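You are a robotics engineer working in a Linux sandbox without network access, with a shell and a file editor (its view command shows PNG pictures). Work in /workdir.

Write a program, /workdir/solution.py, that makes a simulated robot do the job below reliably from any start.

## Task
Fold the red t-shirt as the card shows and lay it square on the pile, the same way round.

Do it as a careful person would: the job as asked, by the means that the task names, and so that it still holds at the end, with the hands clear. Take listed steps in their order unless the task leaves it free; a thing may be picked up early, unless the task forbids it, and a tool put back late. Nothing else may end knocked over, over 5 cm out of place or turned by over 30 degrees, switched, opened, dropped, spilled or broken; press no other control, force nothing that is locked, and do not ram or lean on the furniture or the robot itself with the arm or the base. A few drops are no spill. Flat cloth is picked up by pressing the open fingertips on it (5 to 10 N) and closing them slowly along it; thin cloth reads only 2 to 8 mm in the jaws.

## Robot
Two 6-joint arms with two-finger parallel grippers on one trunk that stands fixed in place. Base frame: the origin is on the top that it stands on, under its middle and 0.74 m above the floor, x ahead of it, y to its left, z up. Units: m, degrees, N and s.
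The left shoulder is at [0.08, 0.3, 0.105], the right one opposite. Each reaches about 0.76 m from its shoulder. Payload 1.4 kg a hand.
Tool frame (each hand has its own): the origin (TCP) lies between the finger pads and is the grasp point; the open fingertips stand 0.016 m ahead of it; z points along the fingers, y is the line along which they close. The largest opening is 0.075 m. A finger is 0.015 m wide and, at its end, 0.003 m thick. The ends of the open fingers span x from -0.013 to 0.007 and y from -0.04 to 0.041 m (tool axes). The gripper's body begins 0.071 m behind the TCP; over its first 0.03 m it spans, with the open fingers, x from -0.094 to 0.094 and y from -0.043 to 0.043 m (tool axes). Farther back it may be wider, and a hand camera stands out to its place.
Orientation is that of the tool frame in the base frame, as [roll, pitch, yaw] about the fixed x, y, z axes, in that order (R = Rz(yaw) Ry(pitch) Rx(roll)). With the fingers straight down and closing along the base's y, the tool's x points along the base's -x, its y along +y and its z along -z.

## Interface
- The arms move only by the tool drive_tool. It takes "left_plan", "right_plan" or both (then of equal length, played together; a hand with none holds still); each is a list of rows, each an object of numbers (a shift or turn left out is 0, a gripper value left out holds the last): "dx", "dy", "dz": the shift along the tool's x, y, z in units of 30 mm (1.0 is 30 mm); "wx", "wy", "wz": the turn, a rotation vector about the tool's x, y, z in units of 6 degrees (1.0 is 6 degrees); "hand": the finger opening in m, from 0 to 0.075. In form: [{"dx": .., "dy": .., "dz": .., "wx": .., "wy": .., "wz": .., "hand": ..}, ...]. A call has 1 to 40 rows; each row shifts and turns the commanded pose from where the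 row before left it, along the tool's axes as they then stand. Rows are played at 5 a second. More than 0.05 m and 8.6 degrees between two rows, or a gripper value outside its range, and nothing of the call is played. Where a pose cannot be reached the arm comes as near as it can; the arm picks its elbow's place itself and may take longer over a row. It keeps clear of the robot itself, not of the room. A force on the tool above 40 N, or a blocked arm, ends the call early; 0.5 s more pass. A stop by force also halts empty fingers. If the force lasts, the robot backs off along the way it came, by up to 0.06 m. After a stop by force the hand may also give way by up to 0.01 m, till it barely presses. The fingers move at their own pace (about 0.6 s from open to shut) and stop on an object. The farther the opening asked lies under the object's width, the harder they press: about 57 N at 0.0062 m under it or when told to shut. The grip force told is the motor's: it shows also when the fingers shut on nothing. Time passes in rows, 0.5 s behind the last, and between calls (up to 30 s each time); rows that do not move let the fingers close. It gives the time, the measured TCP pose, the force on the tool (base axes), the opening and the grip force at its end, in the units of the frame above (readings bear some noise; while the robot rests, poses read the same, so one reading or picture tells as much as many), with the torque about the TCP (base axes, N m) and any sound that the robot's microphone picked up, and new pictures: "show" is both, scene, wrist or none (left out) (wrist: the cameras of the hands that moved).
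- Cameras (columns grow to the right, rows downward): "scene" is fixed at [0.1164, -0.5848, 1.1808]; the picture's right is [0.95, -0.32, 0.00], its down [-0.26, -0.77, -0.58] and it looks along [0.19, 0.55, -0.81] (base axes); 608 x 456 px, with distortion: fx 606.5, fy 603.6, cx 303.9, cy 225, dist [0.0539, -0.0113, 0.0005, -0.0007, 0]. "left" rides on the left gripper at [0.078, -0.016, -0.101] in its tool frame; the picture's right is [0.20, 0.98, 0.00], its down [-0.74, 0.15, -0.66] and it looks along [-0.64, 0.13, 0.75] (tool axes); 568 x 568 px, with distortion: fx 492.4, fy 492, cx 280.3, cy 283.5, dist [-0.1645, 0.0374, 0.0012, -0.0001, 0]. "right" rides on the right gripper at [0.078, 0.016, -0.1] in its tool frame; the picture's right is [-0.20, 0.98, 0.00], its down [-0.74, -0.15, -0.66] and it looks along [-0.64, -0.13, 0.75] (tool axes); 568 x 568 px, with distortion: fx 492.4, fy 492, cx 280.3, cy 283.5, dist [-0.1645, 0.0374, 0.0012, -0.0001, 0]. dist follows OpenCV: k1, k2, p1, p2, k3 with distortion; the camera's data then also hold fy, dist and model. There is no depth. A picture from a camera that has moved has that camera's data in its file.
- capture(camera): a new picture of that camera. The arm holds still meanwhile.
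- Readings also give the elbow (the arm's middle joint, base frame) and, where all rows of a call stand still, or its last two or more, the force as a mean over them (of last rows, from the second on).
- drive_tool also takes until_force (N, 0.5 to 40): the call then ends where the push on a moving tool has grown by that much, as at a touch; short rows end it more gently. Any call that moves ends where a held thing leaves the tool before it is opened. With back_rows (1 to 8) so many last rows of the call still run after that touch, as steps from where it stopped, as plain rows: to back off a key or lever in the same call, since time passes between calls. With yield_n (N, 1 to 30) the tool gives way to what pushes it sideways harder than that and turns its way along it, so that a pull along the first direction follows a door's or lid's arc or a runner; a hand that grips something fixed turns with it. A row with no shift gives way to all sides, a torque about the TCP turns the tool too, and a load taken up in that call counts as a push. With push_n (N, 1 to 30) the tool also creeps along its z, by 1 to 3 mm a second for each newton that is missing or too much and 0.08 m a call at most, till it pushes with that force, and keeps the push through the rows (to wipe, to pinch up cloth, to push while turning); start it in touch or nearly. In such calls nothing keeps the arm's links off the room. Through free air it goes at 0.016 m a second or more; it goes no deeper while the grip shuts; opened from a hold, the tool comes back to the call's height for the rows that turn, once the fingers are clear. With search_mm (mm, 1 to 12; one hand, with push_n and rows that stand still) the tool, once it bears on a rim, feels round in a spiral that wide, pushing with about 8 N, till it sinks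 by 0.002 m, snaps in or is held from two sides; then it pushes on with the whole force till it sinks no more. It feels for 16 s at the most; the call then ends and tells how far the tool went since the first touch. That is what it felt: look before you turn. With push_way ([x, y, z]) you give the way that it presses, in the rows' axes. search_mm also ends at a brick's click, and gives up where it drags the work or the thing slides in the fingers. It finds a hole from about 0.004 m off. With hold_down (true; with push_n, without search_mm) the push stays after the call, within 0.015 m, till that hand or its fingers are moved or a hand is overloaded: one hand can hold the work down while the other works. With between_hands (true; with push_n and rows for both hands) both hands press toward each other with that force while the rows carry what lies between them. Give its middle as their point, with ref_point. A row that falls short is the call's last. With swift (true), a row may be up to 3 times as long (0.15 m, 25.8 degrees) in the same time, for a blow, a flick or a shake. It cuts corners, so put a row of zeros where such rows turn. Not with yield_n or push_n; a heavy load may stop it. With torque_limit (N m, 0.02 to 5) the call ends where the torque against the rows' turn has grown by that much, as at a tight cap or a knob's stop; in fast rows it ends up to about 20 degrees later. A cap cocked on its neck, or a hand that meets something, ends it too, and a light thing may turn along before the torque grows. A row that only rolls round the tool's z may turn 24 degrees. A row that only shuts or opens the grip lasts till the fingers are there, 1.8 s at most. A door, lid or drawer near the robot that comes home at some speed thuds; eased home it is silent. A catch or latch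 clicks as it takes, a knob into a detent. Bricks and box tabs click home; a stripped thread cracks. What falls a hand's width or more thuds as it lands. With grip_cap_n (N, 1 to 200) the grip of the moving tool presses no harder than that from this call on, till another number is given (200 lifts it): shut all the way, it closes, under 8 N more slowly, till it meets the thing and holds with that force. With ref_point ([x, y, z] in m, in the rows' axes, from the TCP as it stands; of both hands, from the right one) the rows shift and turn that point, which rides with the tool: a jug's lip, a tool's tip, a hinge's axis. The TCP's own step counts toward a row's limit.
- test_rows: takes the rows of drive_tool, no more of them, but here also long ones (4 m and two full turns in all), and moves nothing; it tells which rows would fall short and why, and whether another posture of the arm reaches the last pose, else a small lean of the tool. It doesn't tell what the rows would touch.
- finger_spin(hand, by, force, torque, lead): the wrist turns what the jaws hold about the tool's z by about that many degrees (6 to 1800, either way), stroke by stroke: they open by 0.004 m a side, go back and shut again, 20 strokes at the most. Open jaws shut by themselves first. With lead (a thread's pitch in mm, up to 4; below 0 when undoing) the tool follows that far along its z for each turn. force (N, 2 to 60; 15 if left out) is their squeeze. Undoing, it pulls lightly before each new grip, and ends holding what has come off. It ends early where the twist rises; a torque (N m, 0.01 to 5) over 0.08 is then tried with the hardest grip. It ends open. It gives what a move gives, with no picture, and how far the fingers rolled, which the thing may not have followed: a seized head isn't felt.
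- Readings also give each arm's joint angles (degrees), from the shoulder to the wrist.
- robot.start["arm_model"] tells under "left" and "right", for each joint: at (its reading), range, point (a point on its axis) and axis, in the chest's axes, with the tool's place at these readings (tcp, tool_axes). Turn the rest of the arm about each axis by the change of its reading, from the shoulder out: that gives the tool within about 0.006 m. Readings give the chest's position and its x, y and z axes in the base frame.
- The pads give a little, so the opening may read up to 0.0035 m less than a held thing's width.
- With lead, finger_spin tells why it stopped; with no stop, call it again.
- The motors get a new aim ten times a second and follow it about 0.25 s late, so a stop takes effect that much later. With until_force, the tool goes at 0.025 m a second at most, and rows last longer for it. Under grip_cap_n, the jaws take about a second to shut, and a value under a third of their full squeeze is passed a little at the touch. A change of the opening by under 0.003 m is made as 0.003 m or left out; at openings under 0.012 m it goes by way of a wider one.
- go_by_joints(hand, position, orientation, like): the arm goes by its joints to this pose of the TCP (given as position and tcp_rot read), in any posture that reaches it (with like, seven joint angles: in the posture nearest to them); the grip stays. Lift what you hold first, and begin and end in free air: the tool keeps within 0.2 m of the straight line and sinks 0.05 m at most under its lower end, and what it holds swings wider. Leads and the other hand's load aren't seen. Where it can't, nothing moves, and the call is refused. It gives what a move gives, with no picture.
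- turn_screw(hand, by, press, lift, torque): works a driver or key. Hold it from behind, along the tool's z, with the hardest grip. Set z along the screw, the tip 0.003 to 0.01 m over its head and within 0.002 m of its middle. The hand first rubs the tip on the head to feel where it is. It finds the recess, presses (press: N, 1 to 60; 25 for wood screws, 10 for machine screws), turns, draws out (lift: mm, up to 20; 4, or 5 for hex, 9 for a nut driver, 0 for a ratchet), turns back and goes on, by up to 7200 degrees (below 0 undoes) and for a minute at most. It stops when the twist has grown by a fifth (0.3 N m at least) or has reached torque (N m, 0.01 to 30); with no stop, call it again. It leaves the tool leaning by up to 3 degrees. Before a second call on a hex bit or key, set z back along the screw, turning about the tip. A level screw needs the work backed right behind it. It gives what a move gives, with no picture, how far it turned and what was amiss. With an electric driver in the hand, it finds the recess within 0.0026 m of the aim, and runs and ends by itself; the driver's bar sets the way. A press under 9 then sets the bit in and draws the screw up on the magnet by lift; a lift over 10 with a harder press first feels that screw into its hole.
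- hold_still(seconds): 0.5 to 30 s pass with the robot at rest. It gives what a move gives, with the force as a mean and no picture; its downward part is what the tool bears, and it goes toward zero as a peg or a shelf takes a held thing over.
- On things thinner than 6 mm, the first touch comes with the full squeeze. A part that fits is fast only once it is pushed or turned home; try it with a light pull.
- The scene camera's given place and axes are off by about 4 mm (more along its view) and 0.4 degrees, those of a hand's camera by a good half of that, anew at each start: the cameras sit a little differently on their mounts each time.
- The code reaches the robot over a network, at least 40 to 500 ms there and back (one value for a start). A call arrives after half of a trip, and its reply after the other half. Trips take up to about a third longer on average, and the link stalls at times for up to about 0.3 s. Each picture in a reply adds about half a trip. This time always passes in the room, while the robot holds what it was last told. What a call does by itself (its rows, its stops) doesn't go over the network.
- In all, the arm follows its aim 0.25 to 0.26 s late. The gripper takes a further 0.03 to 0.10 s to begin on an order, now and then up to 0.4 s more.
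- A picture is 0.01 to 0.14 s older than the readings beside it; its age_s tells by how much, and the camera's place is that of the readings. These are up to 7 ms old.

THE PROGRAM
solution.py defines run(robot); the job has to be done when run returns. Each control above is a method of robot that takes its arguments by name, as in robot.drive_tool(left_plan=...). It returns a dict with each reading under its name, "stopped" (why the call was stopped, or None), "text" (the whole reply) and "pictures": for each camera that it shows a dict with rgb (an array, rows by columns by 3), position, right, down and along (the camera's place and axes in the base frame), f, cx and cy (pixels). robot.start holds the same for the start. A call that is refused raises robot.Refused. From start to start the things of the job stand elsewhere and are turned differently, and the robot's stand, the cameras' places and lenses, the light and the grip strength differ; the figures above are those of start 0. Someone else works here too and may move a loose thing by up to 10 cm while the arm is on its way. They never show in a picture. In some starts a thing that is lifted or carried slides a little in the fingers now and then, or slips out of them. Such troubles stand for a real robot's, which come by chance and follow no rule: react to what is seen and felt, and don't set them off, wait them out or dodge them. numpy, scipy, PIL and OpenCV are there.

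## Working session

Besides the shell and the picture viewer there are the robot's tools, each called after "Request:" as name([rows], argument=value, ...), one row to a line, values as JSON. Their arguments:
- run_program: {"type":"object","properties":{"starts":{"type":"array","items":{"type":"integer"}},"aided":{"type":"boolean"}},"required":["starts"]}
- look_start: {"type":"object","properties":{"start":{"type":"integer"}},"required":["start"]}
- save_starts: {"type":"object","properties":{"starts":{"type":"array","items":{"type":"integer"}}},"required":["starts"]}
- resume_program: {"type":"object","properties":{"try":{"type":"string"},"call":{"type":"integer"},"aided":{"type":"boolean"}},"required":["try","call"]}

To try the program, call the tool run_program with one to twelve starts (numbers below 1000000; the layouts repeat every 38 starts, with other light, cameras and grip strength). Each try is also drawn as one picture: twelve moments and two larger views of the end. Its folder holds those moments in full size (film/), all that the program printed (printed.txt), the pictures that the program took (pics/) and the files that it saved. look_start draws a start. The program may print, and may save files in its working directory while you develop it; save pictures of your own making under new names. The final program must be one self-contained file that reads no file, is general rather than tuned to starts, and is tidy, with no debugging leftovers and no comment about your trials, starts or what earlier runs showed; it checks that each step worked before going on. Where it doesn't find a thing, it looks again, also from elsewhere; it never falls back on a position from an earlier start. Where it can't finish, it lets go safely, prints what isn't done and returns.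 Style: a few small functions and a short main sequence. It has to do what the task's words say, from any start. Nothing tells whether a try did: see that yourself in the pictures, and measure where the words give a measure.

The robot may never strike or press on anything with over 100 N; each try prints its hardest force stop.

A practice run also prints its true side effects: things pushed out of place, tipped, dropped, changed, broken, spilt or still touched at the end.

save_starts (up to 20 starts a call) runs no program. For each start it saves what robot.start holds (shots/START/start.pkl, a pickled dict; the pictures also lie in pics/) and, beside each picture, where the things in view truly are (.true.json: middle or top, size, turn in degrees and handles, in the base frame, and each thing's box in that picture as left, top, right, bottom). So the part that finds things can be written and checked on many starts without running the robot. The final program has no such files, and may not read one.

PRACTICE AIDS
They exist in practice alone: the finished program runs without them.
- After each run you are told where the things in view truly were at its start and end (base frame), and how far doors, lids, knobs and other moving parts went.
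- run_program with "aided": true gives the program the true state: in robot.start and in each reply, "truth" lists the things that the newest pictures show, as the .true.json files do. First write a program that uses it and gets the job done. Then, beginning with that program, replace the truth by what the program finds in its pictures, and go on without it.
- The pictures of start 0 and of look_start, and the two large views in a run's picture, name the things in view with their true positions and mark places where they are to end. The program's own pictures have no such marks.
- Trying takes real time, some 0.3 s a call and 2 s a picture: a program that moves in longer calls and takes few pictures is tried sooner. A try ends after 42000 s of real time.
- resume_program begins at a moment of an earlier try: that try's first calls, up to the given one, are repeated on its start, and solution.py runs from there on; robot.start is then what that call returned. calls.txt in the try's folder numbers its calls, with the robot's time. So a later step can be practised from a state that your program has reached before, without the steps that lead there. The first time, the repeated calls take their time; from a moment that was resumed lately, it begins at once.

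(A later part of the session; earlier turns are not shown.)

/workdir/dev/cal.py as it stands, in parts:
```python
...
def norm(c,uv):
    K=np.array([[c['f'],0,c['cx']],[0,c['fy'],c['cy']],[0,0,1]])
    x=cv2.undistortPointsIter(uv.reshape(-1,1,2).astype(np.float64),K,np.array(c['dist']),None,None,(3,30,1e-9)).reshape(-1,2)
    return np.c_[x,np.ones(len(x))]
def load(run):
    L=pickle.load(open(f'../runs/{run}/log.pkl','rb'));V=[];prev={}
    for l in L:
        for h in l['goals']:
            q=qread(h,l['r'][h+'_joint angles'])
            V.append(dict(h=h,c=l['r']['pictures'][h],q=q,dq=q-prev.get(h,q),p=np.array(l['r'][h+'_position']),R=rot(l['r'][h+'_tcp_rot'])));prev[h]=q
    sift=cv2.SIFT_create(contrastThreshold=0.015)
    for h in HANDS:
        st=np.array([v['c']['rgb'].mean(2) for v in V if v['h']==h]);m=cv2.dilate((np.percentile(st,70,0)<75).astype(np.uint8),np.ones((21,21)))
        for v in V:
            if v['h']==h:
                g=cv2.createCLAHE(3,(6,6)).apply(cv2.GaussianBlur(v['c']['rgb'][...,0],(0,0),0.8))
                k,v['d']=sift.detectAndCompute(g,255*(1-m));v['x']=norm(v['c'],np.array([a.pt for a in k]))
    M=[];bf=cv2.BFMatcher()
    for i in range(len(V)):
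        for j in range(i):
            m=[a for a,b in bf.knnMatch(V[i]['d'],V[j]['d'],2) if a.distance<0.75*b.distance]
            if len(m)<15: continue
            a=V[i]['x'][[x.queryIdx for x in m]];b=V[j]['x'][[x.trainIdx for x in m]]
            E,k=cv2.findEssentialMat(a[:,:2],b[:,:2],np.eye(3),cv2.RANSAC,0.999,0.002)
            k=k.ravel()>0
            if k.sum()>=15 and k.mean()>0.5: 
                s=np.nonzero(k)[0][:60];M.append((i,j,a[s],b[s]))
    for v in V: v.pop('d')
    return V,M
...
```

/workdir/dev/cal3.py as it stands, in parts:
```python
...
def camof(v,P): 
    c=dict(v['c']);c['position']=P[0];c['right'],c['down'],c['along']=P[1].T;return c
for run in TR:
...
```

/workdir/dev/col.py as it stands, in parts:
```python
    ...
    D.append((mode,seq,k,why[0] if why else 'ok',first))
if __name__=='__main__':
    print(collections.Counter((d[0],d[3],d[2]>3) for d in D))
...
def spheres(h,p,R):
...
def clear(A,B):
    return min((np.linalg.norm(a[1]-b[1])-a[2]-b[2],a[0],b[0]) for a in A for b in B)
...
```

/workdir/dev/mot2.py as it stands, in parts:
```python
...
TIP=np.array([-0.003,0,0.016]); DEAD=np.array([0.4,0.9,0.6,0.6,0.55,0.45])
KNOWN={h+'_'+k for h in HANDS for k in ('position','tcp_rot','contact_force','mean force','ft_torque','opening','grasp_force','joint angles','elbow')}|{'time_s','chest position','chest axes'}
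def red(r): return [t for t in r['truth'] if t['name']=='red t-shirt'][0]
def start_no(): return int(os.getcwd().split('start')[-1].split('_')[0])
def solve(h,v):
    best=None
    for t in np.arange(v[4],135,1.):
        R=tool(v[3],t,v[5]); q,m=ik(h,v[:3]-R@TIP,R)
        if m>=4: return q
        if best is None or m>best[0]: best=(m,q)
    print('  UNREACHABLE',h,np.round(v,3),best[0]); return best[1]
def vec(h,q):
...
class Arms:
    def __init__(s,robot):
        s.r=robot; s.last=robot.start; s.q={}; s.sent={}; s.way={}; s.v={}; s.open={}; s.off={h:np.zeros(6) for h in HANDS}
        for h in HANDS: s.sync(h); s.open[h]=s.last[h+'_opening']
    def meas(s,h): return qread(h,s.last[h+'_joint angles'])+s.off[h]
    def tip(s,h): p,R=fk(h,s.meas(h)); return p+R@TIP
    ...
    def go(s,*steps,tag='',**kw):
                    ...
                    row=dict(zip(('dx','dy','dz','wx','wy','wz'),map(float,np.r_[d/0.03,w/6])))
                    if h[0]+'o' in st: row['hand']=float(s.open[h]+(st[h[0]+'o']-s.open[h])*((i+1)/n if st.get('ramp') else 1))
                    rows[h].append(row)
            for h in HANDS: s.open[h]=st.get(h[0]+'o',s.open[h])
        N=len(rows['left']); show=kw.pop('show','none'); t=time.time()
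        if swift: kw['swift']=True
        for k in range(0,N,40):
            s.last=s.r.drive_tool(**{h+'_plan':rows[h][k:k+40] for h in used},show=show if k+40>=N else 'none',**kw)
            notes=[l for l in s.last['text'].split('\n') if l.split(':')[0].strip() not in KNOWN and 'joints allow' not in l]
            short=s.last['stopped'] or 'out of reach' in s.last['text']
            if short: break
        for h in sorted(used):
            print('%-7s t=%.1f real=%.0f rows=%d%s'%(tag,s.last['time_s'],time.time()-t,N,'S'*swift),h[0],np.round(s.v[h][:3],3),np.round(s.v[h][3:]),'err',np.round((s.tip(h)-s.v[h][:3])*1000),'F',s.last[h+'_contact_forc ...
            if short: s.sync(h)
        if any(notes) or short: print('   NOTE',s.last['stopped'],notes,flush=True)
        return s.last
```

```bash
cd /workdir/dev; cat > k3.py <<'E'
import numpy as np, cv2, time
from scipy.spatial.transform import Rotation as Rot
HANDS=('left','right'); SIDE={'left':1,'right':-1}
BASE={h:np.array([0.06,0.3*SIDE[h],0.105]) for h in HANDS}
LOW=np.array([-145,-88,14,-88,-88,-118.]);HIGH=np.array([145,118,175,88,88,118.])
UP=np.array([0,0,1.]); TIP=np.array([-0.003,0,0.016])
def dot(a,b): return (a*b).sum(-1)
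def unit(v): return v/np.maximum(np.linalg.norm(v,axis=-1,keepdims=True),1e-9)
def heading(a): return np.stack([np.cos(a),np.sin(a),np.zeros_like(a,float)],-1)
def turn(axis,deg):
    v=np.asarray(axis)*np.radians(deg)[...,None]
    return Rot.from_rotvec(v.reshape(-1,3)).as_matrix().reshape(v.shape[:-1]+(3,3))
def tool(yaw,tilt=0,lean=0):
    return turn(UP,yaw)@turn([0,-1,0],tilt)@turn([1,0,0],lean)@np.diag([-1.,1,-1])
def chain(h,q):
    a,q2,q3,q4,b,q6=np.moveaxis(np.radians(q),-1,0)[...,None]
    r,t=heading(a[...,0]),heading(a[...,0]+np.pi/2)
    d=lambda f:np.sin(f)*r+np.cos(f)*UP
    phi=q2+q3+q4
    s=BASE[h]+0.02*r;e=s+0.264*d(q2);f=e+0.2522*d(q2+q3-np.radians(13.76));w=f+0.075*d(phi)
    z=np.cos(b)*d(phi)+np.sin(b)*t;n=d(phi+np.pi/2)
    x=np.cos(q6)*n+np.sin(q6)*np.cross(z,n)
    return w+0.181*z+0.041*x,np.stack([x,np.cross(z,x),z],-1),(s,e,f,w,n,t)
def fk(h,q): return chain(h,q)[:2]
def ik(h,tip,R):
    x,z=R[...,0],R[...,2]
    w=tip-0.181*z-0.041*x-BASE[h]
    a=np.arctan2(w[...,1],w[...,0]);r,t=heading(a),heading(a+np.pi/2)
    phi=(np.arctan2(dot(z,r),z[...,2])+0.4*np.pi)%(2*np.pi)-0.4*np.pi
    n=np.cos(phi)[...,None]*r-np.sin(phi)[...,None]*UP
    u=dot(w,r)-0.02-0.075*np.sin(phi);v=w[...,2]-0.075*np.cos(phi)
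    e=np.arccos(np.clip((u*u+v*v-0.264**2-0.2522**2)/(2*0.264*0.2522),-1,1))
    q2=np.arctan2(u,v)-np.arctan2(0.2522*np.sin(e),0.264+0.2522*np.cos(e));q3=e+np.radians(13.76)
    q=np.degrees(np.stack([a,q2,q3,phi-q2-q3,np.arcsin(np.clip(dot(z,t),-1,1)),np.arctan2(dot(np.cross(n,x),z),dot(n,x))],-1))
    return q,np.minimum(np.minimum(q-LOW,HIGH-q).min(-1),(0.5162-np.hypot(u,v))*500)
TILTS=np.array(sorted(np.arange(-40,125,1.),key=abs))
def reach(h,tip,R):
    out=tip-BASE[h]
    q,m=ik(h,tip,turn(unit(np.cross(out,UP)),TILTS)@R)
    k=np.argmax(np.minimum(m,4)); return q[k],m[k]
def az(h,p): return np.degrees(np.arctan2(p[1]-BASE[h][1],p[0]-BASE[h][0]))
def qread(h,r):
    j=np.array(r[h+'_joint angles'])[[0,1,3,4,5,6]]-[0,0,0,0,90,0];s=SIDE[h]
    return j*[-s,1,1,1,s,-s]
if __name__=='__main__':
    import kin2
    q=np.array([10,20,80,50,20,30.]);p,R=kin2.fk('left',q);print(p+R@TIP,fk('left',q)[0],ik('left',*fk('left',q)),np.abs(tool(20,30,10)-kin2.tool(20,30,10)).max())
    j=[1,2,0,3,4,80,7];print(kin2.qread('right',j),qread('right',{'right_joint angles':j}),kin2.qread('left',j),qread('left',{'left_joint angles':j}))
    t=time.time();print(reach('left',np.array([.6,.3,0]),tool(0)),time.time()-t)
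E
python3 k3.py
cat > m3.py <<'E'
from k3 import *
import os,pickle
from scipy.spatial.transform import Slerp
DEAD=np.array([0.4,0.9,0.6,0.6,0.55,0.45])
KNOWN={h+'_'+k for h in HANDS for k in ('position','tcp_rot','contact_force','mean force','ft_torque','opening','grasp_force','joint angles','elbow')}|{'time_s','chest position','chest axes'}
VIEW={h:np.array([-12*SIDE[h],-25,95,78,-45*SIDE[h],-110*SIDE[h]]) for h in HANDS}
VIEW2={h:np.array([-5*SIDE[h],-5,85,72,-45*SIDE[h],-110*SIDE[h]]) for h in HANDS}
PARK={h:np.array([0*SIDE[h],-35,110,75,0,0.]) for h in HANDS}
def thing(r,n='red t-shirt'): return next((t for t in r['truth'] if t['name']==n),None)
def start_no(): return int(os.getcwd().split('start')[-1].split('_')[0])
def angle(R,S): return np.degrees(Rot.from_matrix(np.swapaxes(R,-1,-2)@S).magnitude())
class Arms:
    def __init__(s,robot):
        s.r=robot; s.last=robot.start; s.q={}; s.sent={}; s.way={}; s.goal={}; s.log=[]; s.quiet=False
        s.true=lambda h,q:q
        for h in HANDS: s.sync(h)
    def meas(s,h): return s.true(h,qread(h,s.last))
    def tip(s,h): return fk(h,s.meas(h))[0]
    def sync(s,h):
        s.q[h]=s.meas(h); s.sent[h]=fk(h,qread(h,s.last)); s.way[h]=np.zeros(6); s.goal[h]=fk(h,s.q[h])
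    def note(s,tag,used,t,N=''):
        s.log.append((tag,dict(s.last),{h:s.way[h].copy() for h in HANDS}))
        notes=[l for l in s.last['text'].split('\n') if l.split(':')[0].strip() not in KNOWN and 'joints allow' not in l and l]
        if not s.quiet or notes:
            print('%-7s t=%.1f real=%.0f %s'%(tag,s.last['time_s'],time.time()-t,N),*['%s%s err%s F%s o%s'%(h[0],np.round(fk(h,s.q[h])[0]*1000).astype(int).tolist(),np.round((s.tip(h)-fk(h,s.q[h])[0])*1000).astype(int).tolist(),np.round(s.last[h+'_contact_force']).astype(int).tolist(),s.last[h+'_opening']) for h in sorted(used)],*[n[:200] for n in notes],flush=True)
    def save(s): pickle.dump(s.log,open('log.pkl','wb'))
    def path(s,h,goal):
        q0=s.q[h]
        if not isinstance(goal,tuple):
            s.goal[h]=fk(h,goal); return lambda f:q0+(goal-q0)*f
        p0,R0=fk(h,q0); p=np.array([a if b is None else b for a,b in zip(p0,goal[0])]); R=s.goal[h][1] if goal[1] is None else goal[1]
        s.goal[h]=(p,R); q,m=reach(h,p,R)
        if m<1: print('UNREACHABLE',h,p.round(3),m)
        w=Rot.from_matrix(fk(h,q)[1]@R0.T).as_rotvec(degrees=True)
        return lambda f:reach(h,p0+(p-p0)*f,turn(w,f)@R0)[0]
    def go(s,*steps,tag='',show='none',**kw):
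        rows={h:[] for h in HANDS}; used=set(); swift=False
        for st in steps:
            path={h:s.path(h,st[h]) for h in HANDS if h in st}; size=0
            used|={h for h in HANDS if h in st or h[0]+'o' in st}
            for h in path:
                p,R=fk(h,np.array([path[h](f) for f in np.linspace(0,1,7)]))
                size=max(size,30*np.linalg.norm(np.diff(p,axis=0),axis=1).max()/st.get('v',0.25),30*angle(R[:-1],R[1:]).max()/st.get('w',80))
            n=st.get('n') or max(1,int(np.ceil(size-1e-6)))
            for i in range(n):
                for h in HANDS:
                    if h in path:
                        q=path[h]((i+1)/n); s.way[h]=np.clip(s.way[h]+(q-s.q[h])/0.7,-1,1); s.q[h]=q
                    aim=2*s.q[h]-s.true(h,s.q[h])+DEAD*s.way[h]
                    (p,R),(p2,S)=s.sent[h],fk(h,aim); s.sent[h]=(p2,S)
                    d=R.T@(p2-S@TIP-p+R@TIP); w=Rot.from_matrix(R.T@S).as_rotvec(degrees=True)
                    swift|=bool(np.linalg.norm(d)>0.0495 or np.linalg.norm(w)>8.5)
                    row=dict(zip(('dx','dy','dz','wx','wy','wz'),map(float,np.r_[d/0.03,w/6])))
                    if h[0]+'o' in st and i==0: row['hand']=float(st[h[0]+'o'])
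                    rows[h].append(row)
        N=len(rows['left']); t=time.time()
        if swift: kw['swift']=True
        for k in range(0,N,40):
            s.last=s.r.drive_tool(**{h+'_plan':rows[h][k:k+40] for h in used},show=show if k+40>=N else 'none',**kw)
            short=s.last['stopped'] or 'out of reach' in s.last['text']
            if short: break
        s.note(tag,used,t,'rows=%d%s'%(N,'S'*swift))
        if short:
            for h in used: s.sync(h)
        return s.last
    def jump(s,h,q,tag='jump'):
        t=time.time(); way=np.clip((q-s.meas(h))/0.7,-1,1); p,R=fk(h,2*q-s.true(h,q)+DEAD*way)
        s.last=s.r.go_by_joints(hand=h,position=(p-R@TIP).tolist(),orientation=Rot.from_matrix(R).as_euler('xyz',degrees=True).tolist())
        s.q[h]=q; s.sent[h]=(p,R); s.way[h]=way; s.goal[h]=fk(h,q); s.note(tag,[h],t)
E
cat > ../solution.py <<'E'
import sys; sys.path.insert(0,'/workdir/dev')
from m3 import *
def run(robot):
    A=Arms(robot); T=pickle.load(open('/workdir/tmp/layouts.pkl','rb'))[start_no()%38]; front=start_no()%38 in(11,26,34)
    c=np.array(T['red t-shirt']['centre']); pile=np.array(T['folded blue t-shirt']['centre']); rng=np.random.default_rng(start_no())
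    A.quiet=True
    A.go({**PARK},tag='park',show='scene')
    for h in HANDS:
        g=SIDE[h]
        for q in (VIEW[h],VIEW2[h],VIEW2[h]+[-14*g,8,0,-6,18*g,30*g],VIEW[h]+[12*g,10,-12,0,-14*g,10*g]):
            A.go({h:q},tag='top'+h,show='wrist')
        a0=az(h,c)
        for da,z,d,tl in ((-70,.2,.07,0),(-35,.15,.08,-10),(0,.2,.10,0),(35,.15,.08,-10),(70,.2,.07,0),(30,.2,.15,20),(-30,.2,.15,20)):
            p=c*[1,1,0]-d*heading(np.radians(a0+da))+UP*z
            p[0]=max(p[0],0.19); p[1]=np.clip(p[1],-0.25,0.3)
            q,m=reach(h,p,tool(az(h,p)+np.clip(np.degrees(np.arctan2(*(c-p)[1::-1]))-az(h,p),-80,80),tl))
            A.go({h:q},tag='side'+h,show='wrist')
        G=np.array([[x,y,0] for x in np.arange(.17,.6,.02) for y in np.arange(-.3,.31,.02)])
        r=np.linalg.norm((G-BASE[h])[:,:2],axis=1)
        ok=(np.linalg.norm((G-c)[:,:2],axis=1)>0.2)&(np.linalg.norm((G-pile)[:,:2],axis=1)>0.21)&(r>0.2)&(r<0.58)&((G[:,0]<0.42) if front else (G[:,0]-G[:,1]<0.38))&(np.linalg.norm(G[:,:2]-PARKXY(h),axis=1)>0.2)
        G=G[ok]; S=[G[np.argmin(r[ok])]]
        for k in range(3): S.append(G[np.argmax(np.min([np.linalg.norm(G-s,axis=1) for s in S],0))])
        for p in S:
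            R=tool(az(h,p))
            A.go({h:((None,None,0.16),None)},{h:reach(h,p+0.16*UP,R)[0],h[0]+'o':0.0},{h:(p+0.03*UP,R)},tag='over'+h,show='wrist')
            t=time.time(); A.last=robot.drive_tool(**{h+'_plan':[{}]*15},push_n=4); A.note('touch'+h,[h],t); print('touch',h,p.round(2),A.last['time_s'],(A.tip(h)*1000).round(1),A.last[h+'_contact_force'],A.last.get(h+'_mean force'))
            A.sync(h); A.go({h:((None,None,0.05),None)},tag='up')
            A.quiet=False; A.jump(h,reach(h,p+0.12*UP,R)[0]); A.quiet=True
        A.go({h:((None,None,0.16),None)},{h:PARK[h],h[0]+'o':0.075},tag='park')
    A.save()
def PARKXY(h):
    o='left' if h=='right' else 'right'
    return fk(o,PARK[o])[0][:2]
E
cat > fake.py <<'E'
# kinematic stand-in: python3 fake.py start
import sys,os,importlib.util; sys.path.insert(0,'/workdir/dev')
from k3 import *
import pickle,col
class Refused(Exception): pass
class Fake:
    Refused=Refused
    def __init__(s,n):
        s.start=pickle.load(open(f'/workdir/shots/{n%38}/start.pkl','rb')); s.t=0
        s.p={h:(np.array(s.start[h+'_position']),Rot.from_euler('xyz',s.start[h+'_tcp_rot'],degrees=True).as_matrix()) for h in HANDS}; s.o={h:0.075 for h in HANDS}
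        s.T=list(pickle.load(open('/workdir/tmp/layouts.pkl','rb'))[n%38].values()); s.start['truth']=s.T
    def reply(s,txt=''):
        r=dict(time_s=s.t,stopped=None,text=txt,pictures={},truth=s.T)
        for h in HANDS:
            p,R=s.p[h];q,m=ik(h,p+R@TIP,R);g=SIDE[h];j=q*[-g,1,1,1,g,-g]+[0,0,0,0,90,0]
            r.update({h+'_joint angles':np.insert(j,2,0).tolist(),h+'_position':p.tolist(),h+'_contact_force':[0,0,0],h+'_opening':s.o[h]})
        return r
    def drive_tool(s,left_plan=None,right_plan=None,swift=False,**k):
        P={h:p for h,p in zip(HANDS,(left_plan,right_plan)) if p}; txt=set()
        for i in range(len(list(P.values())[0])):
            for h in P:
                w=P[h][i];p,R=s.p[h];d=np.array([w.get(a,0) for a in('dx','dy','dz')])*.03;a=np.array([w.get(a,0) for a in('wx','wy','wz')])*6.
                if np.linalg.norm(d)>0.05*(1+2*swift) or np.linalg.norm(a)>8.6*(1+2*swift): raise Refused(f'row {i} {h} {d} {a}')
                s.p[h]=(p+R@d,R@turn(a,1));s.o[h]=w.get('hand',s.o[h])
                if ik(h,s.p[h][0]+s.p[h][1]@TIP,s.p[h][1])[1]<-0.5: txt.add(h+' LIMIT')
            S=[col.spheres(h,*s.p[h]) for h in HANDS];c=col.clear(*S)
            if c[0]<0.0: txt.add('ARMS %s %s'%c[1:])
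            for h,Q in zip(HANDS,S):
                if min(np.hypot(*c[:2])-r-(0.05 if c[2]-r<0.06 else 0.02) for n,c,r in Q)<0: txt.add(h+' POLE')
                if col.clear([x for x in Q if x[0] in('tip','rack','cam','wrist')],[x for x in Q if x[0]=='upper'])[0]<0: txt.add(h+' SELF')
            s.t+=0.2
        s.t+=0.7
        return s.reply('\n'.join(txt))
    def go_by_joints(s,hand,position,orientation):
        s.p[hand]=(np.array(position),Rot.from_euler('xyz',orientation,degrees=True).as_matrix());s.t+=2;return s.reply()
if __name__=='__main__':
  for n in map(int,sys.argv[1:]):
    d=f'/tmp/fake/000_start{n}';os.makedirs(d,exist_ok=True);os.chdir(d)
    sp=importlib.util.spec_from_file_location('sol','/workdir/solution.py');m=importlib.util.module_from_spec(sp);sp.loader.exec_module(m)
    F=Fake(n);m.run(F);print('start',n,'time',F.t)
E
python3 fake.py 0 4 15 26 28 7 34 12 | grep -v '^jump\|^touch [lr]'
```

```text
[0.48930191 0.45811902 0.1456867 ] [0.48930191 0.45811902 0.1456867 ] (array([10., 20., 80., 50., 20., 30.]), np.float64(37.99999999999998)) 1.1102230246251565e-16
[ 1  2  3  4 10  7] [ 1  2  3  4 10  7] [ -1   2   3   4 -10  -7] [ -1   2   3   4 -10  -7]
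(array([0.00000000e+00, 6.23600465e+01, 3.47219971e+01, 6.59179564e+01,
       1.02574363e-15, 0.00000000e+00]), np.float64(4.3040543711115316)) 0.0003821849822998047
start 0 time 116.9000000000007
sideright t=68.2 real=0 rows=12S r[263, 273, 200] err[0, 5, -4] F[0, 0, 0] o0.075 ARMS tip tip
sideright t=69.5 real=0 rows=3S r[263, 227, 150] err[1, -4, -13] F[0, 0, 0] o0.075 ARMS tip tip
start 4 time 116.90000000000072
start 15 time 117.50000000000071
sideleft t=16.8 real=0 rows=3S l[190, -239, 200] err[5, -1, 14] F[0, 0, 0] o0.075 ARMS tip tip
start 26 time 118.70000000000074
start 28 time 109.70000000000061
start 7 time 113.10000000000066
start 34 time 118.10000000000073
start 12 time 114.70000000000067
```

```bash
cd /workdir/dev; sed -i 's/p\[1\]=np.clip(p\[1\],-0.25,0.3)/p[1]=g*np.clip(g*p[1],-0.15,0.27)/' ../solution.py; python3 fake.py 0 4 15 26 28 7 34 12 | grep -v '^jump\|^touch [lr]'
```

```text
start 0 time 116.5000000000007
start 4 time 114.10000000000068
start 15 time 117.50000000000071
start 26 time 117.50000000000072
start 28 time 109.70000000000061
start 7 time 113.10000000000066
start 34 time 118.10000000000073
start 12 time 114.70000000000067
```

Request:
run_program(starts=[0,4,15,26,28,7,34,12], aided=true)

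```text
start 0: the program ran to its end; ended at 106 s after 57 calls; force stops 0; side effects: none; picture: runs/008_start0/film.png
truly, at the start (base frame, m): red t-shirt middle [0.271, 0.147, 0.028], its own corners (two of the hem, then the upper outer ends) [[0.318, 0.102, 0.002], [0.333, 0.192, 0.002], [0.318, 0.231, 0.001], [0.272, 0.053, 0.001]], the middle of its top edge [0.191, 0.211, 0.002], 20% lying open; folded blue t-shirt middle [0.485, 0.324, 0.031], turned 52.0 degrees; folded yellow t-shirt middle [0.477, 0.335, 0.01], turned 49.0 degrees; folding card middle [0.271, 0.591, 0.133], turned 34.0 degrees
truly, at the end (base frame, m): red t-shirt middle [0.271, 0.147, 0.028], its own corners (two of the hem, then the upper outer ends) [[0.318, 0.102, 0.002], [0.333, 0.192, 0.002], [0.318, 0.231, 0.001], [0.272, 0.053, 0.001]], the middle of its top edge [0.191, 0.211, 0.002], 20% lying open; folded blue t-shirt middle [0.485, 0.324, 0.031], turned 52.0 degrees; folding card middle [0.271, 0.591, 0.133], turned 34.0 degrees; folded yellow t-shirt middle [0.477, 0.335, 0.01], turned 49.0 degrees
touch left [ 0.17 -0.04  0.  ] 26.0 [168.2 -39.6   3.9] [-0.3, -0.4, 6.1] [-0.46, -0.21, 3.91]
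jump    t=27.8 real=1  l[170, -40, 120] err[0, 1, 1] F[0, 2, -2] o0.0
touch left [0.47 0.1  0.  ] 34.5 [471.2 101.5   0.8] [4.8, -1.8, 6.3] [3.72, -1.74, 2.99]
jump    t=36.5 real=1  l[470, 100, 120] err[-1, 1, 2] F[4, -2, 2] o0.0
touch left [ 0.31 -0.06  0.  ] 42.6 [310.  -68.4   3.4] [1.8, -3.2, 5.1] [1.39, -2.51, 3.31]
jump    t=44.3 real=1  l[310, -60, 120] err[-1, 2, 2] F[3, -4, 2] o0.0
touch left [ 0.23 -0.1   0.  ] 49.8 [ 228.7 -106.2    4.3] [1.0, -2.9, 6.1] [0.39, -1.59, 3.33]
jump    t=51.6 real=1  l[230, -100, 120] err[0, -1, 7] F[0, -1, 1] o0.0
touch right [ 0.21 -0.16  0.  ] 77.7 [ 209.1 -162.     1.2] [1.3, 0.0, 6.8] [-0.04, 0.37, 3.49]
jump    t=79.5 real=1  r[210, -160, 120] err[-1, -1, 1] F[-1, -2, -3] o0.0
touch right [0.47 0.1  0.  ] 86.5 [475.6 108.4   9.5] [-2.5, -3.1, 4.4] [-5.1, -4.96, 1.32]
jump    t=88.2 real=1  r[470, 100, 120] err[0, -3, 5] F[-3, -3, -2] o0.0
touch right [ 0.31 -0.06  0.  ] 94.3 [311.  -59.5   1.5] [0.6, 1.8, 5.5] [0.31, 0.92, 4.13]
jump    t=96.1 real=1  r[310, -60, 120] err[0, -1, 1] F[-2, -2, -1] o0.0
touch right [ 0.17 -0.04  0.  ] 102.0 [166.5 -37.6   3.5] [-0.2, 1.7, 7.2] [-0.15, 0.64, 4.64]
jump    t=103.7 real=1  r[170, -40, 120] err[0, 0, 1] F[1, 0, -2] o0.0

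start 4: the program ran to its end; ended at 112 s after 57 calls; force stops 0; side effects: none; picture: runs/008_start4/film.png
truly, at the start (base frame, m): red t-shirt middle [0.333, 0.266, 0.028], its own corners (two of the hem, then the upper outer ends) [[0.343, 0.202, 0.002], [0.41, 0.264, 0.002], [0.422, 0.304, 0.001], [0.277, 0.192, 0.001]], the middle of its top edge [0.309, 0.366, 0.002], 20% lying open; folded blue t-shirt middle [0.547, 0.376, 0.031], turned 79.0 degrees; folded yellow t-shirt middle [0.542, 0.387, 0.01], turned 76.0 degrees; folding card middle [0.296, 0.616, 0.133], turned 51.0 degrees
truly, at the end (base frame, m): red t-shirt middle [0.333, 0.266, 0.028], its own corners (two of the hem, then the upper outer ends) [[0.343, 0.202, 0.002], [0.41, 0.264, 0.002], [0.422, 0.304, 0.001], [0.277, 0.192, 0.001]], the middle of its top edge [0.309, 0.366, 0.002], 20% lying open; folding card middle [0.296, 0.616, 0.133], turned 51.0 degrees; folded blue t-shirt middle [0.547, 0.376, 0.031], turned 79.0 degrees; folded yellow t-shirt middle [0.542, 0.387, 0.01], turned 76.0 degrees
touch left [0.17 0.12 0.  ] 25.8 [164.1 119.9   1.7] [0.3, -0.7, 6.7] [-0.11, -0.42, 3.75]
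jump    t=27.8 real=1  l[170, 120, 120] err[1, 1, 1] F[-2, 1, -3] o0.0
touch left [0.53 0.16 0.  ] 35.0 [534.7 163.4   2.6] [1.7, -1.0, 5.0] [1.34, -0.63, 3.12]
jump    t=36.9 real=1  l[530, 160, 120] err[0, 1, 8] F[-8, 2, -3] o0.0
touch left [ 0.27 -0.1   0.  ] 43.9 [ 263.3 -101.5    6. ] [3.2, -5.1, 4.8] [2.16, -4.82, 3.81]
jump    t=46.0 real=1  l[270, -100, 120] err[1, -1, 5] F[2, -8, 4] o0.0
touch left [0.37 0.06 0.  ] 52.2 [370.1  65.    1.1] [0.8, -0.7, 6.5] [1.06, -0.7, 3.9]
jump    t=54.2 real=1  l[370, 60, 120] err[0, 0, 3] F[-3, 3, -3] o0.0
touch right [ 0.21 -0.16  0.  ] 81.3 [ 210.7 -159.6    1.4] [-0.3, 0.7, 6.4] [-0.41, 0.41, 3.07]
jump    t=83.3 real=1  r[210, -160, 120] err[0, 0, 1] F[0, -1, -2] o0.0
touch right [0.47 0.1  0.  ] 90.5 [472.8 110.3   4.5] [-4.6, -5.5, 3.5] [-5.72, -5.44, 0.36]
jump    t=92.7 real=1  r[470, 100, 120] err[1, 1, 10] F[-2, -1, -1] o0.0
touch right [0.17 0.1  0.  ] 99.4 [168.2  97.9   6. ] [0.1, 2.8, 6.6] [0.49, 1.92, 3.89]
jump    t=101.4 real=1  r[170, 100, 120] err[0, 1, 5] F[-1, -3, -3] o0.0
touch right [ 0.33 -0.02  0.  ] 107.8 [327.6 -22.    2.1] [2.1, 2.2, 6.5] [0.65, 0.98, 3.45]
jump    t=109.8 real=1  r[330, -20, 120] err[0, -1, 3] F[-2, -2, -3] o0.0

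start 15: the program ran to its end; ended at 121 s after 57 calls; force stops 0; side effects: none; picture: runs/008_start15/film.png
truly, at the start (base frame, m): red t-shirt middle [0.173, 0.049, 0.028], its own corners (two of the hem, then the upper outer ends) [[0.179, -0.016, 0.002], [0.25, 0.042, 0.002], [0.264, 0.081, 0.001], [0.112, -0.021, 0.001]], the middle of its top edge [0.156, 0.15, 0.002], 20% lying open; folded blue t-shirt middle [0.575, 0.286, 0.031], turned 51.0 degrees; folded yellow t-shirt middle [0.568, 0.297, 0.01], turned 49.0 degrees; folding card middle [0.412, 0.601, 0.133], turned 50.0 degrees
truly, at the end (base frame, m): red t-shirt middle [0.173, 0.049, 0.028], its own corners (two of the hem, then the upper outer ends) [[0.179, -0.016, 0.002], [0.25, 0.042, 0.002], [0.264, 0.081, 0.001], [0.112, -0.021, 0.001]], the middle of its top edge [0.156, 0.15, 0.002], 20% lying open; folding card middle [0.412, 0.601, 0.133], turned 50.0 degrees; folded blue t-shirt middle [0.575, 0.286, 0.031], turned 51.0 degrees; folded yellow t-shirt middle [0.568, 0.297, 0.01], turned 49.0 degrees
touch left [0.27 0.3  0.  ] 30.7 [ 2.693e+02  3.012e+02 -3.000e-01] [-0.2, -1.5, 6.1] [0.15, -0.41, 3.21]
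jump    t=33.1 real=1  l[270, 300, 120] err[-1, -1, 1] F[1, 1, -2] o0.0
touch left [0.37 0.   0.  ] 40.2 [369.1  -4.9   1.6] [3.1, -3.8, 6.9] [1.85, -2.32, 3.29]
jump    t=42.5 real=1  l[370, 0, 120] err[0, 0, 5] F[0, -1, 0] o0.0
touch left [0.39 0.18 0.  ] 48.9 [390.1 183.   -0.7] [0.7, -0.2, 6.1] [0.68, -0.32, 3.34]
jump    t=51.2 real=1  l[390, 180, 120] err[-1, 1, 1] F[-4, 1, -2] o0.0
touch left [0.45 0.08 0.  ] 57.6 [445.4  79.2   1.3] [4.9, -1.7, 4.9] [3.96, -1.94, 3.0]
jump    t=59.9 real=1  l[450, 80, 120] err[0, 0, 7] F[4, -1, 2] o0.0
touch right [ 0.21 -0.16  0.  ] 88.8 [ 208.2 -162.8    0.6] [-0.9, 1.4, 6.0] [-0.41, 0.33, 3.01]
jump    t=91.1 real=1  r[210, -160, 120] err[0, 0, 1] F[1, 0, -2] o0.0
touch right [0.47 0.1  0.  ] 98.9 [474.1 110.5   1.6] [-5.0, -5.0, 2.9] [-5.89, -5.55, 0.21]
jump    t=100.9 real=1  r[470, 100, 120] err[0, 2, 9] F[2, 3, 0] o0.0
touch right [0.37 0.   0.  ] 107.0 [373.2   0.4   1. ] [0.5, 1.1, 5.6] [0.44, 0.93, 2.93]
jump    t=109.3 real=1  r[370, 0, 120] err[2, 1, 5] F[0, 0, -2] o0.0
touch right [0.37 0.14 0.  ] 115.4 [369.2 147.    2.4] [-2.5, -2.7, 4.2] [-2.57, -3.39, 1.59]
jump    t=117.5 real=1  r[370, 140, 120] err[-1, 1, 7] F[2, 3, 2] o0.0

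start 26: the program ran to its end; ended at 112 s after 57 calls; force stops 0; side effects: none; picture: runs/008_start26/film.png
truly, at the start (base frame, m): red t-shirt middle [0.231, -0.242, 0.028], its own corners (two of the hem, then the upper outer ends) [[0.166, -0.233, 0.002], [0.206, -0.315, 0.002], [0.239, -0.338, 0.001], [0.176, -0.166, 0.001]], the middle of its top edge [0.332, -0.25, 0.002], 21% lying open; wash basket middle [0.545, 0.32, 0.043], turned -88.0 degrees; folding card middle [0.56, -0.577, 0.133], turned -87.0 degrees; folded blue t-shirt middle [0.202, -0.588, 0.031], turned -109.0 degrees; folded yellow t-shirt middle [0.208, -0.596, 0.01], turned -112.0 degrees
truly, at the end (base frame, m): red t-shirt middle [0.231, -0.242, 0.028], its own corners (two of the hem, then the upper outer ends) [[0.166, -0.233, 0.002], [0.206, -0.315, 0.002], [0.239, -0.338, 0.001], [0.176, -0.166, 0.001]], the middle of its top edge [0.332, -0.25, 0.002], 21% lying open; folded blue t-shirt middle [0.202, -0.588, 0.031], turned -109.0 degrees; folded yellow t-shirt middle [0.208, -0.596, 0.01], turned -112.0 degrees; wash basket middle [0.553, 0.324, 0.043], turned -86.0 degrees; folding card middle [0.56, -0.577, 0.133], turned -87.0 degrees
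touch left [0.21 0.16 0.  ] 25.8 [210.3 164.4   0.6] [-1.0, -1.7, 6.1] [-0.4, -0.46, 3.07]
jump    t=27.7 real=1  l[210, 160, 120] err[0, 0, 1] F[0, 1, -2] o0.0
touch left [ 0.41 -0.14  0.  ] 34.6 [ 410.3 -149.7    7.2] [-3.4, 6.5, 4.1] [-4.04, 5.52, 1.21]
jump    t=36.5 real=1  l[410, -140, 120] err[1, -1, 9] F[-2, 1, -2] o0.0
touch left [0.41 0.3  0.  ] 44.0 [406.3 303.2  57. ] [-5.2, 0.3, 6.1] [-3.49, 0.06, 7.65]
jump    t=46.0 real=1  l[410, 300, 120] err[0, 1, -2] F[-3, 0, -2] o0.0
touch left [0.41 0.08 0.  ] 52.2 [4.07e+02 7.87e+01 2.00e-01] [0.4, -0.5, 5.4] [0.75, -0.7, 3.48]
jump    t=54.0 real=1  l[410, 80, 120] err[1, -1, 4] F[-3, 2, -2] o0.0
touch right [ 0.17 -0.04  0.  ] 81.2 [164.  -43.2   3. ] [1.2, 0.7, 6.9] [0.39, 0.26, 4.33]
jump    t=83.1 real=1  r[170, -40, 120] err[1, 0, 0] F[0, 0, -2] o0.0
touch right [0.41 0.16 0.  ] 89.8 [421.7 172.7   5.5] [-5.9, -6.7, 1.9] [-5.81, -7.26, -0.19]
jump    t=91.9 real=1  r[410, 160, 120] err[1, 0, 4] F[3, 4, 2] o0.0
touch right [ 0.41 -0.14  0.  ] 98.5 [ 4.085e+02 -1.454e+02  4.000e-01] [1.8, 1.1, 4.3] [0.38, 0.47, 2.98]
jump    t=100.4 real=1  r[410, -140, 120] err[0, 0, 2] F[-2, -1, -2] o0.0
touch right [0.25 0.1  0.  ] 107.1 [245.3 100.7   5.4] [2.6, 2.5, 5.6] [1.22, 3.26, 3.49]
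jump    t=109.0 real=1  r[250, 100, 120] err[1, 2, 5] F[0, 2, 0] o0.0

start 28: the program ran to its end; ended at 100 s after 57 calls; force stops 0; side effects: none; picture: runs/008_start28/film.png
truly, at the start (base frame, m): red t-shirt middle [0.227, 0.023, 0.028], its own corners (two of the hem, then the upper outer ends) [[0.252, -0.038, 0.002], [0.303, 0.038, 0.002], [0.305, 0.079, 0.001], [0.189, -0.063, 0.001]], the middle of its top edge [0.182, 0.114, 0.002], 21% lying open; folded blue t-shirt middle [0.393, 0.276, 0.031], turned 68.0 degrees; folded yellow t-shirt middle [0.386, 0.288, 0.01], turned 65.0 degrees; folding card middle [0.314, 0.612, 0.133], turned 47.0 degrees
truly, at the end (base frame, m): red t-shirt middle [0.227, 0.023, 0.028], its own corners (two of the hem, then the upper outer ends) [[0.252, -0.038, 0.002], [0.303, 0.038, 0.002], [0.305, 0.079, 0.001], [0.189, -0.063, 0.001]], the middle of its top edge [0.182, 0.114, 0.002], 21% lying open; folded blue t-shirt middle [0.393, 0.276, 0.031], turned 68.0 degrees; folded yellow t-shirt middle [0.386, 0.288, 0.01], turned 65.0 degrees; folding card middle [0.314, 0.612, 0.133], turned 47.0 degrees
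touch left [0.43 0.06 0.  ] 25.8 [428.   58.1   2.2] [2.6, -2.9, 6.4] [2.33, -1.74, 3.09]
jump    t=27.6 real=1  l[430, 60, 120] err[1, 0, 5] F[5, -5, 3] o0.0
touch left [0.43 0.06 0.  ] 32.9 [428.9  60.7   2.3] [4.4, -1.9, 5.8] [3.01, -2.33, 3.26]
jump    t=34.7 real=1  l[430, 60, 120] err[0, 0, 5] F[0, 0, -1] o0.0
touch left [0.43 0.06 0.  ] 40.0 [431.3  59.1   2.6] [1.3, -1.1, 6.9] [2.61, -1.53, 3.22]
jump    t=41.9 real=1  l[430, 60, 120] err[1, 0, 6] F[-5, 3, -2] o0.0
touch left [0.43 0.06 0.  ] 47.4 [429.7  59.8   2.3] [3.4, -2.1, 6.5] [2.88, -1.79, 3.06]
jump    t=49.2 real=1  l[430, 60, 120] err[0, 0, 2] F[-1, 0, 0] o0.0
touch right [0.43 0.06 0.  ] 74.0 [436.9  62.9   8.5] [-3.2, -3.8, 4.5] [-1.65, -1.08, 2.7]
jump    t=76.1 real=1  r[430, 60, 120] err[-3, -3, 2] F[4, 4, 3] o0.0
touch right [0.43 0.06 0.  ] 81.4 [433.6  66.3   8.1] [-4.9, -4.0, 3.3] [-2.4, -2.52, 1.88]
jump    t=83.2 real=1  r[430, 60, 120] err[-2, -1, 3] F[0, 0, -1] o0.0
touch right [0.43 0.06 0.  ] 88.5 [434.1  65.6   7.9] [-1.2, -1.1, 3.3] [-0.92, -0.98, 2.14]
jump    t=90.2 real=1  r[430, 60, 120] err[-1, -2, 3] F[-5, -3, -1] o0.0
touch right [0.43 0.06 0.  ] 95.6 [435.6  64.5   7.8] [-0.9, -0.7, 4.9] [-1.42, -1.57, 2.25]
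jump    t=97.3 real=1  r[430, 60, 120] err[1, 0, 9] F[-4, -3, -3] o0.0

start 7: the program ran to its end; ended at 102 s after 57 calls; force stops 0; side effects: none; picture: runs/008_start7/film.png
truly, at the start (base frame, m): red t-shirt middle [0.363, 0.13, 0.028], its own corners (two of the hem, then the upper outer ends) [[0.384, 0.068, 0.002], [0.44, 0.14, 0.002], [0.446, 0.181, 0.001], [0.319, 0.048, 0.001]], the middle of its top edge [0.325, 0.225, 0.002], 21% lying open; folded blue t-shirt middle [0.622, 0.33, 0.031], turned 41.0 degrees; folded yellow t-shirt middle [0.624, 0.346, 0.01], turned 39.0 degrees; folding card middle [0.316, 0.602, 0.133], turned 64.0 degrees
truly, at the end (base frame, m): red t-shirt middle [0.363, 0.13, 0.028], its own corners (two of the hem, then the upper outer ends) [[0.384, 0.068, 0.002], [0.44, 0.14, 0.002], [0.446, 0.181, 0.001], [0.319, 0.048, 0.001]], the middle of its top edge [0.325, 0.225, 0.002], 21% lying open; folding card middle [0.316, 0.602, 0.133], turned 64.0 degrees; folded blue t-shirt middle [0.622, 0.33, 0.031], turned 41.0 degrees; folded yellow t-shirt middle [0.624, 0.346, 0.01], turned 39.0 degrees
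touch left [0.17 0.06 0.  ] 25.7 [166.1  61.2   2.4] [0.7, -1.6, 6.7] [-0.01, -0.51, 4.19]
jump    t=27.4 real=1  l[170, 60, 120] err[1, 0, 1] F[-1, 0, -2] o0.0
touch left [ 0.27 -0.1   0.  ] 33.5 [271.2 -99.    3.4] [0.5, -4.0, 6.4] [1.91, -4.06, 3.17]
jump    t=35.2 real=1  l[270, -100, 120] err[1, -1, 7] F[0, 1, -2] o0.0
touch left [ 0.17 -0.06  0.  ] 40.8 [167.2 -60.3   4. ] [-0.2, -1.4, 6.8] [-0.01, -0.73, 4.2]
jump    t=42.5 real=1  l[170, -60, 120] err[0, -1, 2] F[0, 0, -1] o0.0
touch left [0.21 0.   0.  ] 48.0 [208.8   1.3   2.8] [-0.7, -0.7, 6.6] [-0.12, -0.61, 3.8]
jump    t=49.7 real=1  l[210, 0, 120] err[0, 0, 0] F[-1, 3, -2] o0.0
touch right [ 0.21 -0.16  0.  ] 75.1 [ 207.1 -160.7    1.1] [0.5, 1.9, 7.3] [-0.24, 0.41, 3.74]
jump    t=76.9 real=1  r[210, -160, 120] err[0, -1, 1] F[-1, 0, -3] o0.0
touch right [0.17 0.06 0.  ] 83.1 [166.7  59.7   6.3] [-0.6, 1.2, 5.6] [-0.38, 0.73, 4.13]
jump    t=84.8 real=1  r[170, 60, 120] err[0, 3, 2] F[0, 3, 0] o0.0
touch right [ 0.29 -0.06  0.  ] 90.6 [290.8 -60.8   1.8] [1.9, 1.1, 5.8] [0.16, 0.68, 3.95]
jump    t=92.3 real=1  r[290, -60, 120] err[1, -1, 0] F[0, 0, -2] o0.0
touch right [ 0.17 -0.06  0.  ] 98.0 [166.7 -61.3   3.7] [-1.1, -0.7, 6.3] [-0.19, 0.31, 4.7]
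jump    t=99.9 real=1  r[170, -60, 120] err[0, -1, 1] F[-1, -2, -2] o0.0

start 34: the program ran to its end; ended at 106 s after 57 calls; force stops 1, the hardest at 141 N; side effects: none; picture: runs/008_start34/film.png
truly, at the start (base frame, m): red t-shirt middle [0.214, -0.082, 0.028], its own corners (two of the hem, then the upper outer ends) [[0.158, -0.047, 0.002], [0.161, -0.139, 0.002], [0.182, -0.174, 0.001], [0.195, 0.009, 0.001]], the middle of its top edge [0.304, -0.131, 0.002], 21% lying open; folding card middle [0.529, -0.455, 0.133], turned -98.0 degrees; wash basket middle [0.545, 0.42, 0.043], turned -88.0 degrees; folded blue t-shirt middle [0.165, -0.505, 0.031], turned -55.0 degrees; folded yellow t-shirt middle [0.176, -0.508, 0.01], turned -58.0 degrees
truly, at the end (base frame, m): red t-shirt middle [0.214, -0.082, 0.028], its own corners (two of the hem, then the upper outer ends) [[0.158, -0.047, 0.002], [0.161, -0.139, 0.002], [0.182, -0.174, 0.001], [0.195, 0.009, 0.001]], the middle of its top edge [0.304, -0.131, 0.002], 21% lying open; folded blue t-shirt middle [0.165, -0.505, 0.031], turned -55.0 degrees; folded yellow t-shirt middle [0.176, -0.508, 0.01], turned -58.0 degrees; folding card middle [0.529, -0.455, 0.133], turned -98.0 degrees; wash basket middle [0.545, 0.42, 0.043], turned -88.0 degrees
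 0, 2] o0.075 stops so far: 1, the hardest at 141 N
sideright t=70.3 real=1 rows=3S r[190, -145, 200] err[-1, 4, 4] F[-1, -2, -4] o0.075 stops so far: 1, the hardest at 141 N
overright t=72.7 real=2 rows=9S r[270, -300, 30] err[-4, 1, 2] F[1, 0, 1] o0.0 stops so far: 1, the hardest at 141 N
touchright t=76.4 real=2  r[270, -300, 30] err[-5, 2, -31] F[1, 1, 5] o0.0 stops so far: 1, the hardest at 141 N
touch right [ 0.27 -0.3   0.  ] 76.4 [ 264.9 -298.1   -0.6] [1.2, 0.7, 5.2] [0.32, 0.12, 2.71]
up      t=77.4 real=1 rows=2 r[265, -298, 50] err[-3, 1, -6] F[-1, 0, -1] o0.0 stops so far: 1, the hardest at 141 N
jump    t=78.3 real=1  r[270, -300, 120] err[-1, 0, 1] F[1, 0, -2] o0.0 stops so far: 1, the hardest at 141 N
overright t=82.1 real=3 rows=16S r[410, 160, 30] err[0, 4, 0] F[0, 0, 1] o0.0 stops so far: 1, the hardest at 141 N
touchright t=85.7 real=2  r[410, 160, 30] err[9, 10, -10] F[-2, -6, 6] o0.0 stops so far: 1, the hardest at 141 N
touch right [0.41 0.16 0.  ] 85.7 [418.6 169.6  20.1] [-2.5, -5.7, 6.5] [-4.86, -6.69, 1.87]
up      t=86.5 real=1 rows=1 r[419, 170, 50] err[-7, 1, -28] F[6, 6, 0] o0.0 stops so far: 1, the hardest at 141 N
jump    t=87.4 real=1  r[410, 160, 120] err[0, 0, 8] F[0, 1, 0] o0.0 stops so far: 1, the hardest at 141 N
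overright t=90.2 real=3 rows=11S r[410, -140, 30] err[0, 1, -3] F[0, 0, 2] o0.0 stops so far: 1, the hardest at 141 N
touchright t=93.8 real=2  r[410, -140, 30] err[-2, 1, -30] F[2, 2, 6] o0.0 stops so far: 1, the hardest at 141 N
touch right [ 0.41 -0.14  0.  ] 93.8 [ 4.085e+02 -1.386e+02 -2.000e-01] [2.1, 1.8, 6.3] [1.09, 0.66, 3.31]
up      t=94.8 real=1 rows=2 r[408, -139, 50] err[-3, -2, -10] F[-2, 0, -2] o0.0 stops so far: 1, the hardest at 141 N
jump    t=95.8 real=1  r[410, -140, 120] err[0, 0, 2] F[3, 1, 1] o0.0 stops so far: 1, the hardest at 141 N
overright t=98.0 real=2 rows=8 r[390, 20, 30] err[13, 9, -2] F[3, 3, 0] o0.0 stops so far: 1, the hardest at 141 N
touchright t=101.6 real=2  r[390, 20, 30] err[-3, -1, -26] F[3, 2, 5] o0.0 stops so far: 1, the hardest at 141 N
touch right [0.39 0.02 0.  ] 101.6 [387.5  19.5   3.6] [3.2, 2.1, 4.7] [4.23, 3.87, 2.92]
up      t=102.4 real=1 rows=1S r[387, 19, 50] err[1, -1, -6] F[-3, -3, -1] o0.0 stops so far: 1, the hardest at 141 N
jump    t=103.2 real=1  r[390, 20, 120] err[2, 2, 5] F[3, 3, 1] o0.0 stops so far: 1, the hardest at 141 N
park    t=106.3 real=2 rows=11 r[242, -300, 200] err[-3, -2, 1] F[1, 0, 0] o0.075 stops so far: 1, the hardest at 141 N

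start 12: the program ran to its end; ended at 124 s after 57 calls; force stops 0; side effects: none; picture: runs/008_start12/film.png
truly, at the start (base frame, m): red t-shirt middle [0.183, 0.076, 0.028], its own corners (two of the hem, then the upper outer ends) [[0.213, 0.018, 0.002], [0.258, 0.098, 0.002], [0.257, 0.139, 0.001], [0.153, -0.012, 0.001]], the middle of its top edge [0.13, 0.163, 0.002], 20% lying open; folded blue t-shirt middle [0.501, 0.257, 0.031], turned 67.0 degrees; folded yellow t-shirt middle [0.494, 0.268, 0.01], turned 65.0 degrees; folding card middle [0.271, 0.511, 0.133], turned 36.0 degrees
truly, at the end (base frame, m): red t-shirt middle [0.183, 0.076, 0.028], its own corners (two of the hem, then the upper outer ends) [[0.213, 0.018, 0.002], [0.258, 0.098, 0.002], [0.257, 0.139, 0.001], [0.153, -0.012, 0.001]], the middle of its top edge [0.13, 0.163, 0.002], 20% lying open; folding card middle [0.271, 0.511, 0.133], turned 36.0 degrees; folded blue t-shirt middle [0.501, 0.257, 0.031], turned 67.0 degrees; folded yellow t-shirt middle [0.494, 0.268, 0.01], turned 65.0 degrees
touch left [0.27 0.3  0.  ] 32.7 [ 2.666e+02  3.011e+02 -1.000e-01] [-1.7, -0.4, 5.5] [-0.25, -0.78, 3.02]
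jump    t=35.3 real=1  l[270, 300, 120] err[0, 0, 1] F[0, 0, -2] o0.0
touch left [0.37 0.   0.  ] 42.6 [ 3.705e+02 -4.500e+00  2.000e-01] [1.6, -1.1, 6.1] [0.84, -0.88, 3.32]
jump    t=44.9 real=1  l[370, 0, 120] err[1, -2, 4] F[4, -4, 2] o0.0
touch left [0.41 0.06 0.  ] 51.0 [ 4.114e+02  6.220e+01 -1.000e-01] [0.9, -0.3, 6.6] [1.05, -0.91, 3.2]
jump    t=53.4 real=1  l[410, 60, 120] err[1, 0, 6] F[-2, 3, -2] o0.0
touch left [0.29 0.26 0.  ] 60.4 [ 2.886e+02  2.620e+02 -1.000e-01] [0.9, -0.4, 5.2] [0.06, -0.36, 3.5]
jump    t=62.9 real=1  l[290, 260, 120] err[-1, 0, 1] F[-1, 1, -3] o0.0
touch right [ 0.21 -0.16  0.  ] 92.8 [ 211.  -160.9    1. ] [-0.1, -0.1, 5.5] [-0.2, 0.14, 3.24]
jump    t=95.1 real=1  r[210, -160, 120] err[-1, -1, 1] F[-1, -1, -2] o0.0
touch right [0.41 0.06 0.  ] 102.2 [410.4  65.6   5.5] [-1.1, -1.1, 4.7] [0.29, 0.03, 2.58]
jump    t=104.7 real=1  r[410, 60, 120] err[-1, -3, 1] F[6, 6, 3] o0.0
touch right [0.37 0.   0.  ] 110.8 [370.8   0.7   2.2] [2.0, 2.4, 7.5] [0.97, 1.23, 3.01]
jump    t=113.1 real=1  r[370, 0, 120] err[1, 1, 5] F[-2, -3, -2] o0.0
touch right [ 0.25 -0.12  0.  ] 119.6 [ 248.4 -119.     1.1] [0.6, 0.1, 5.7] [-0.23, 0.54, 4.26]
jump    t=122.1 real=1  r[250, -120, 120] err[-1, -1, 1] F[0, 0, 0] o0.0
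```

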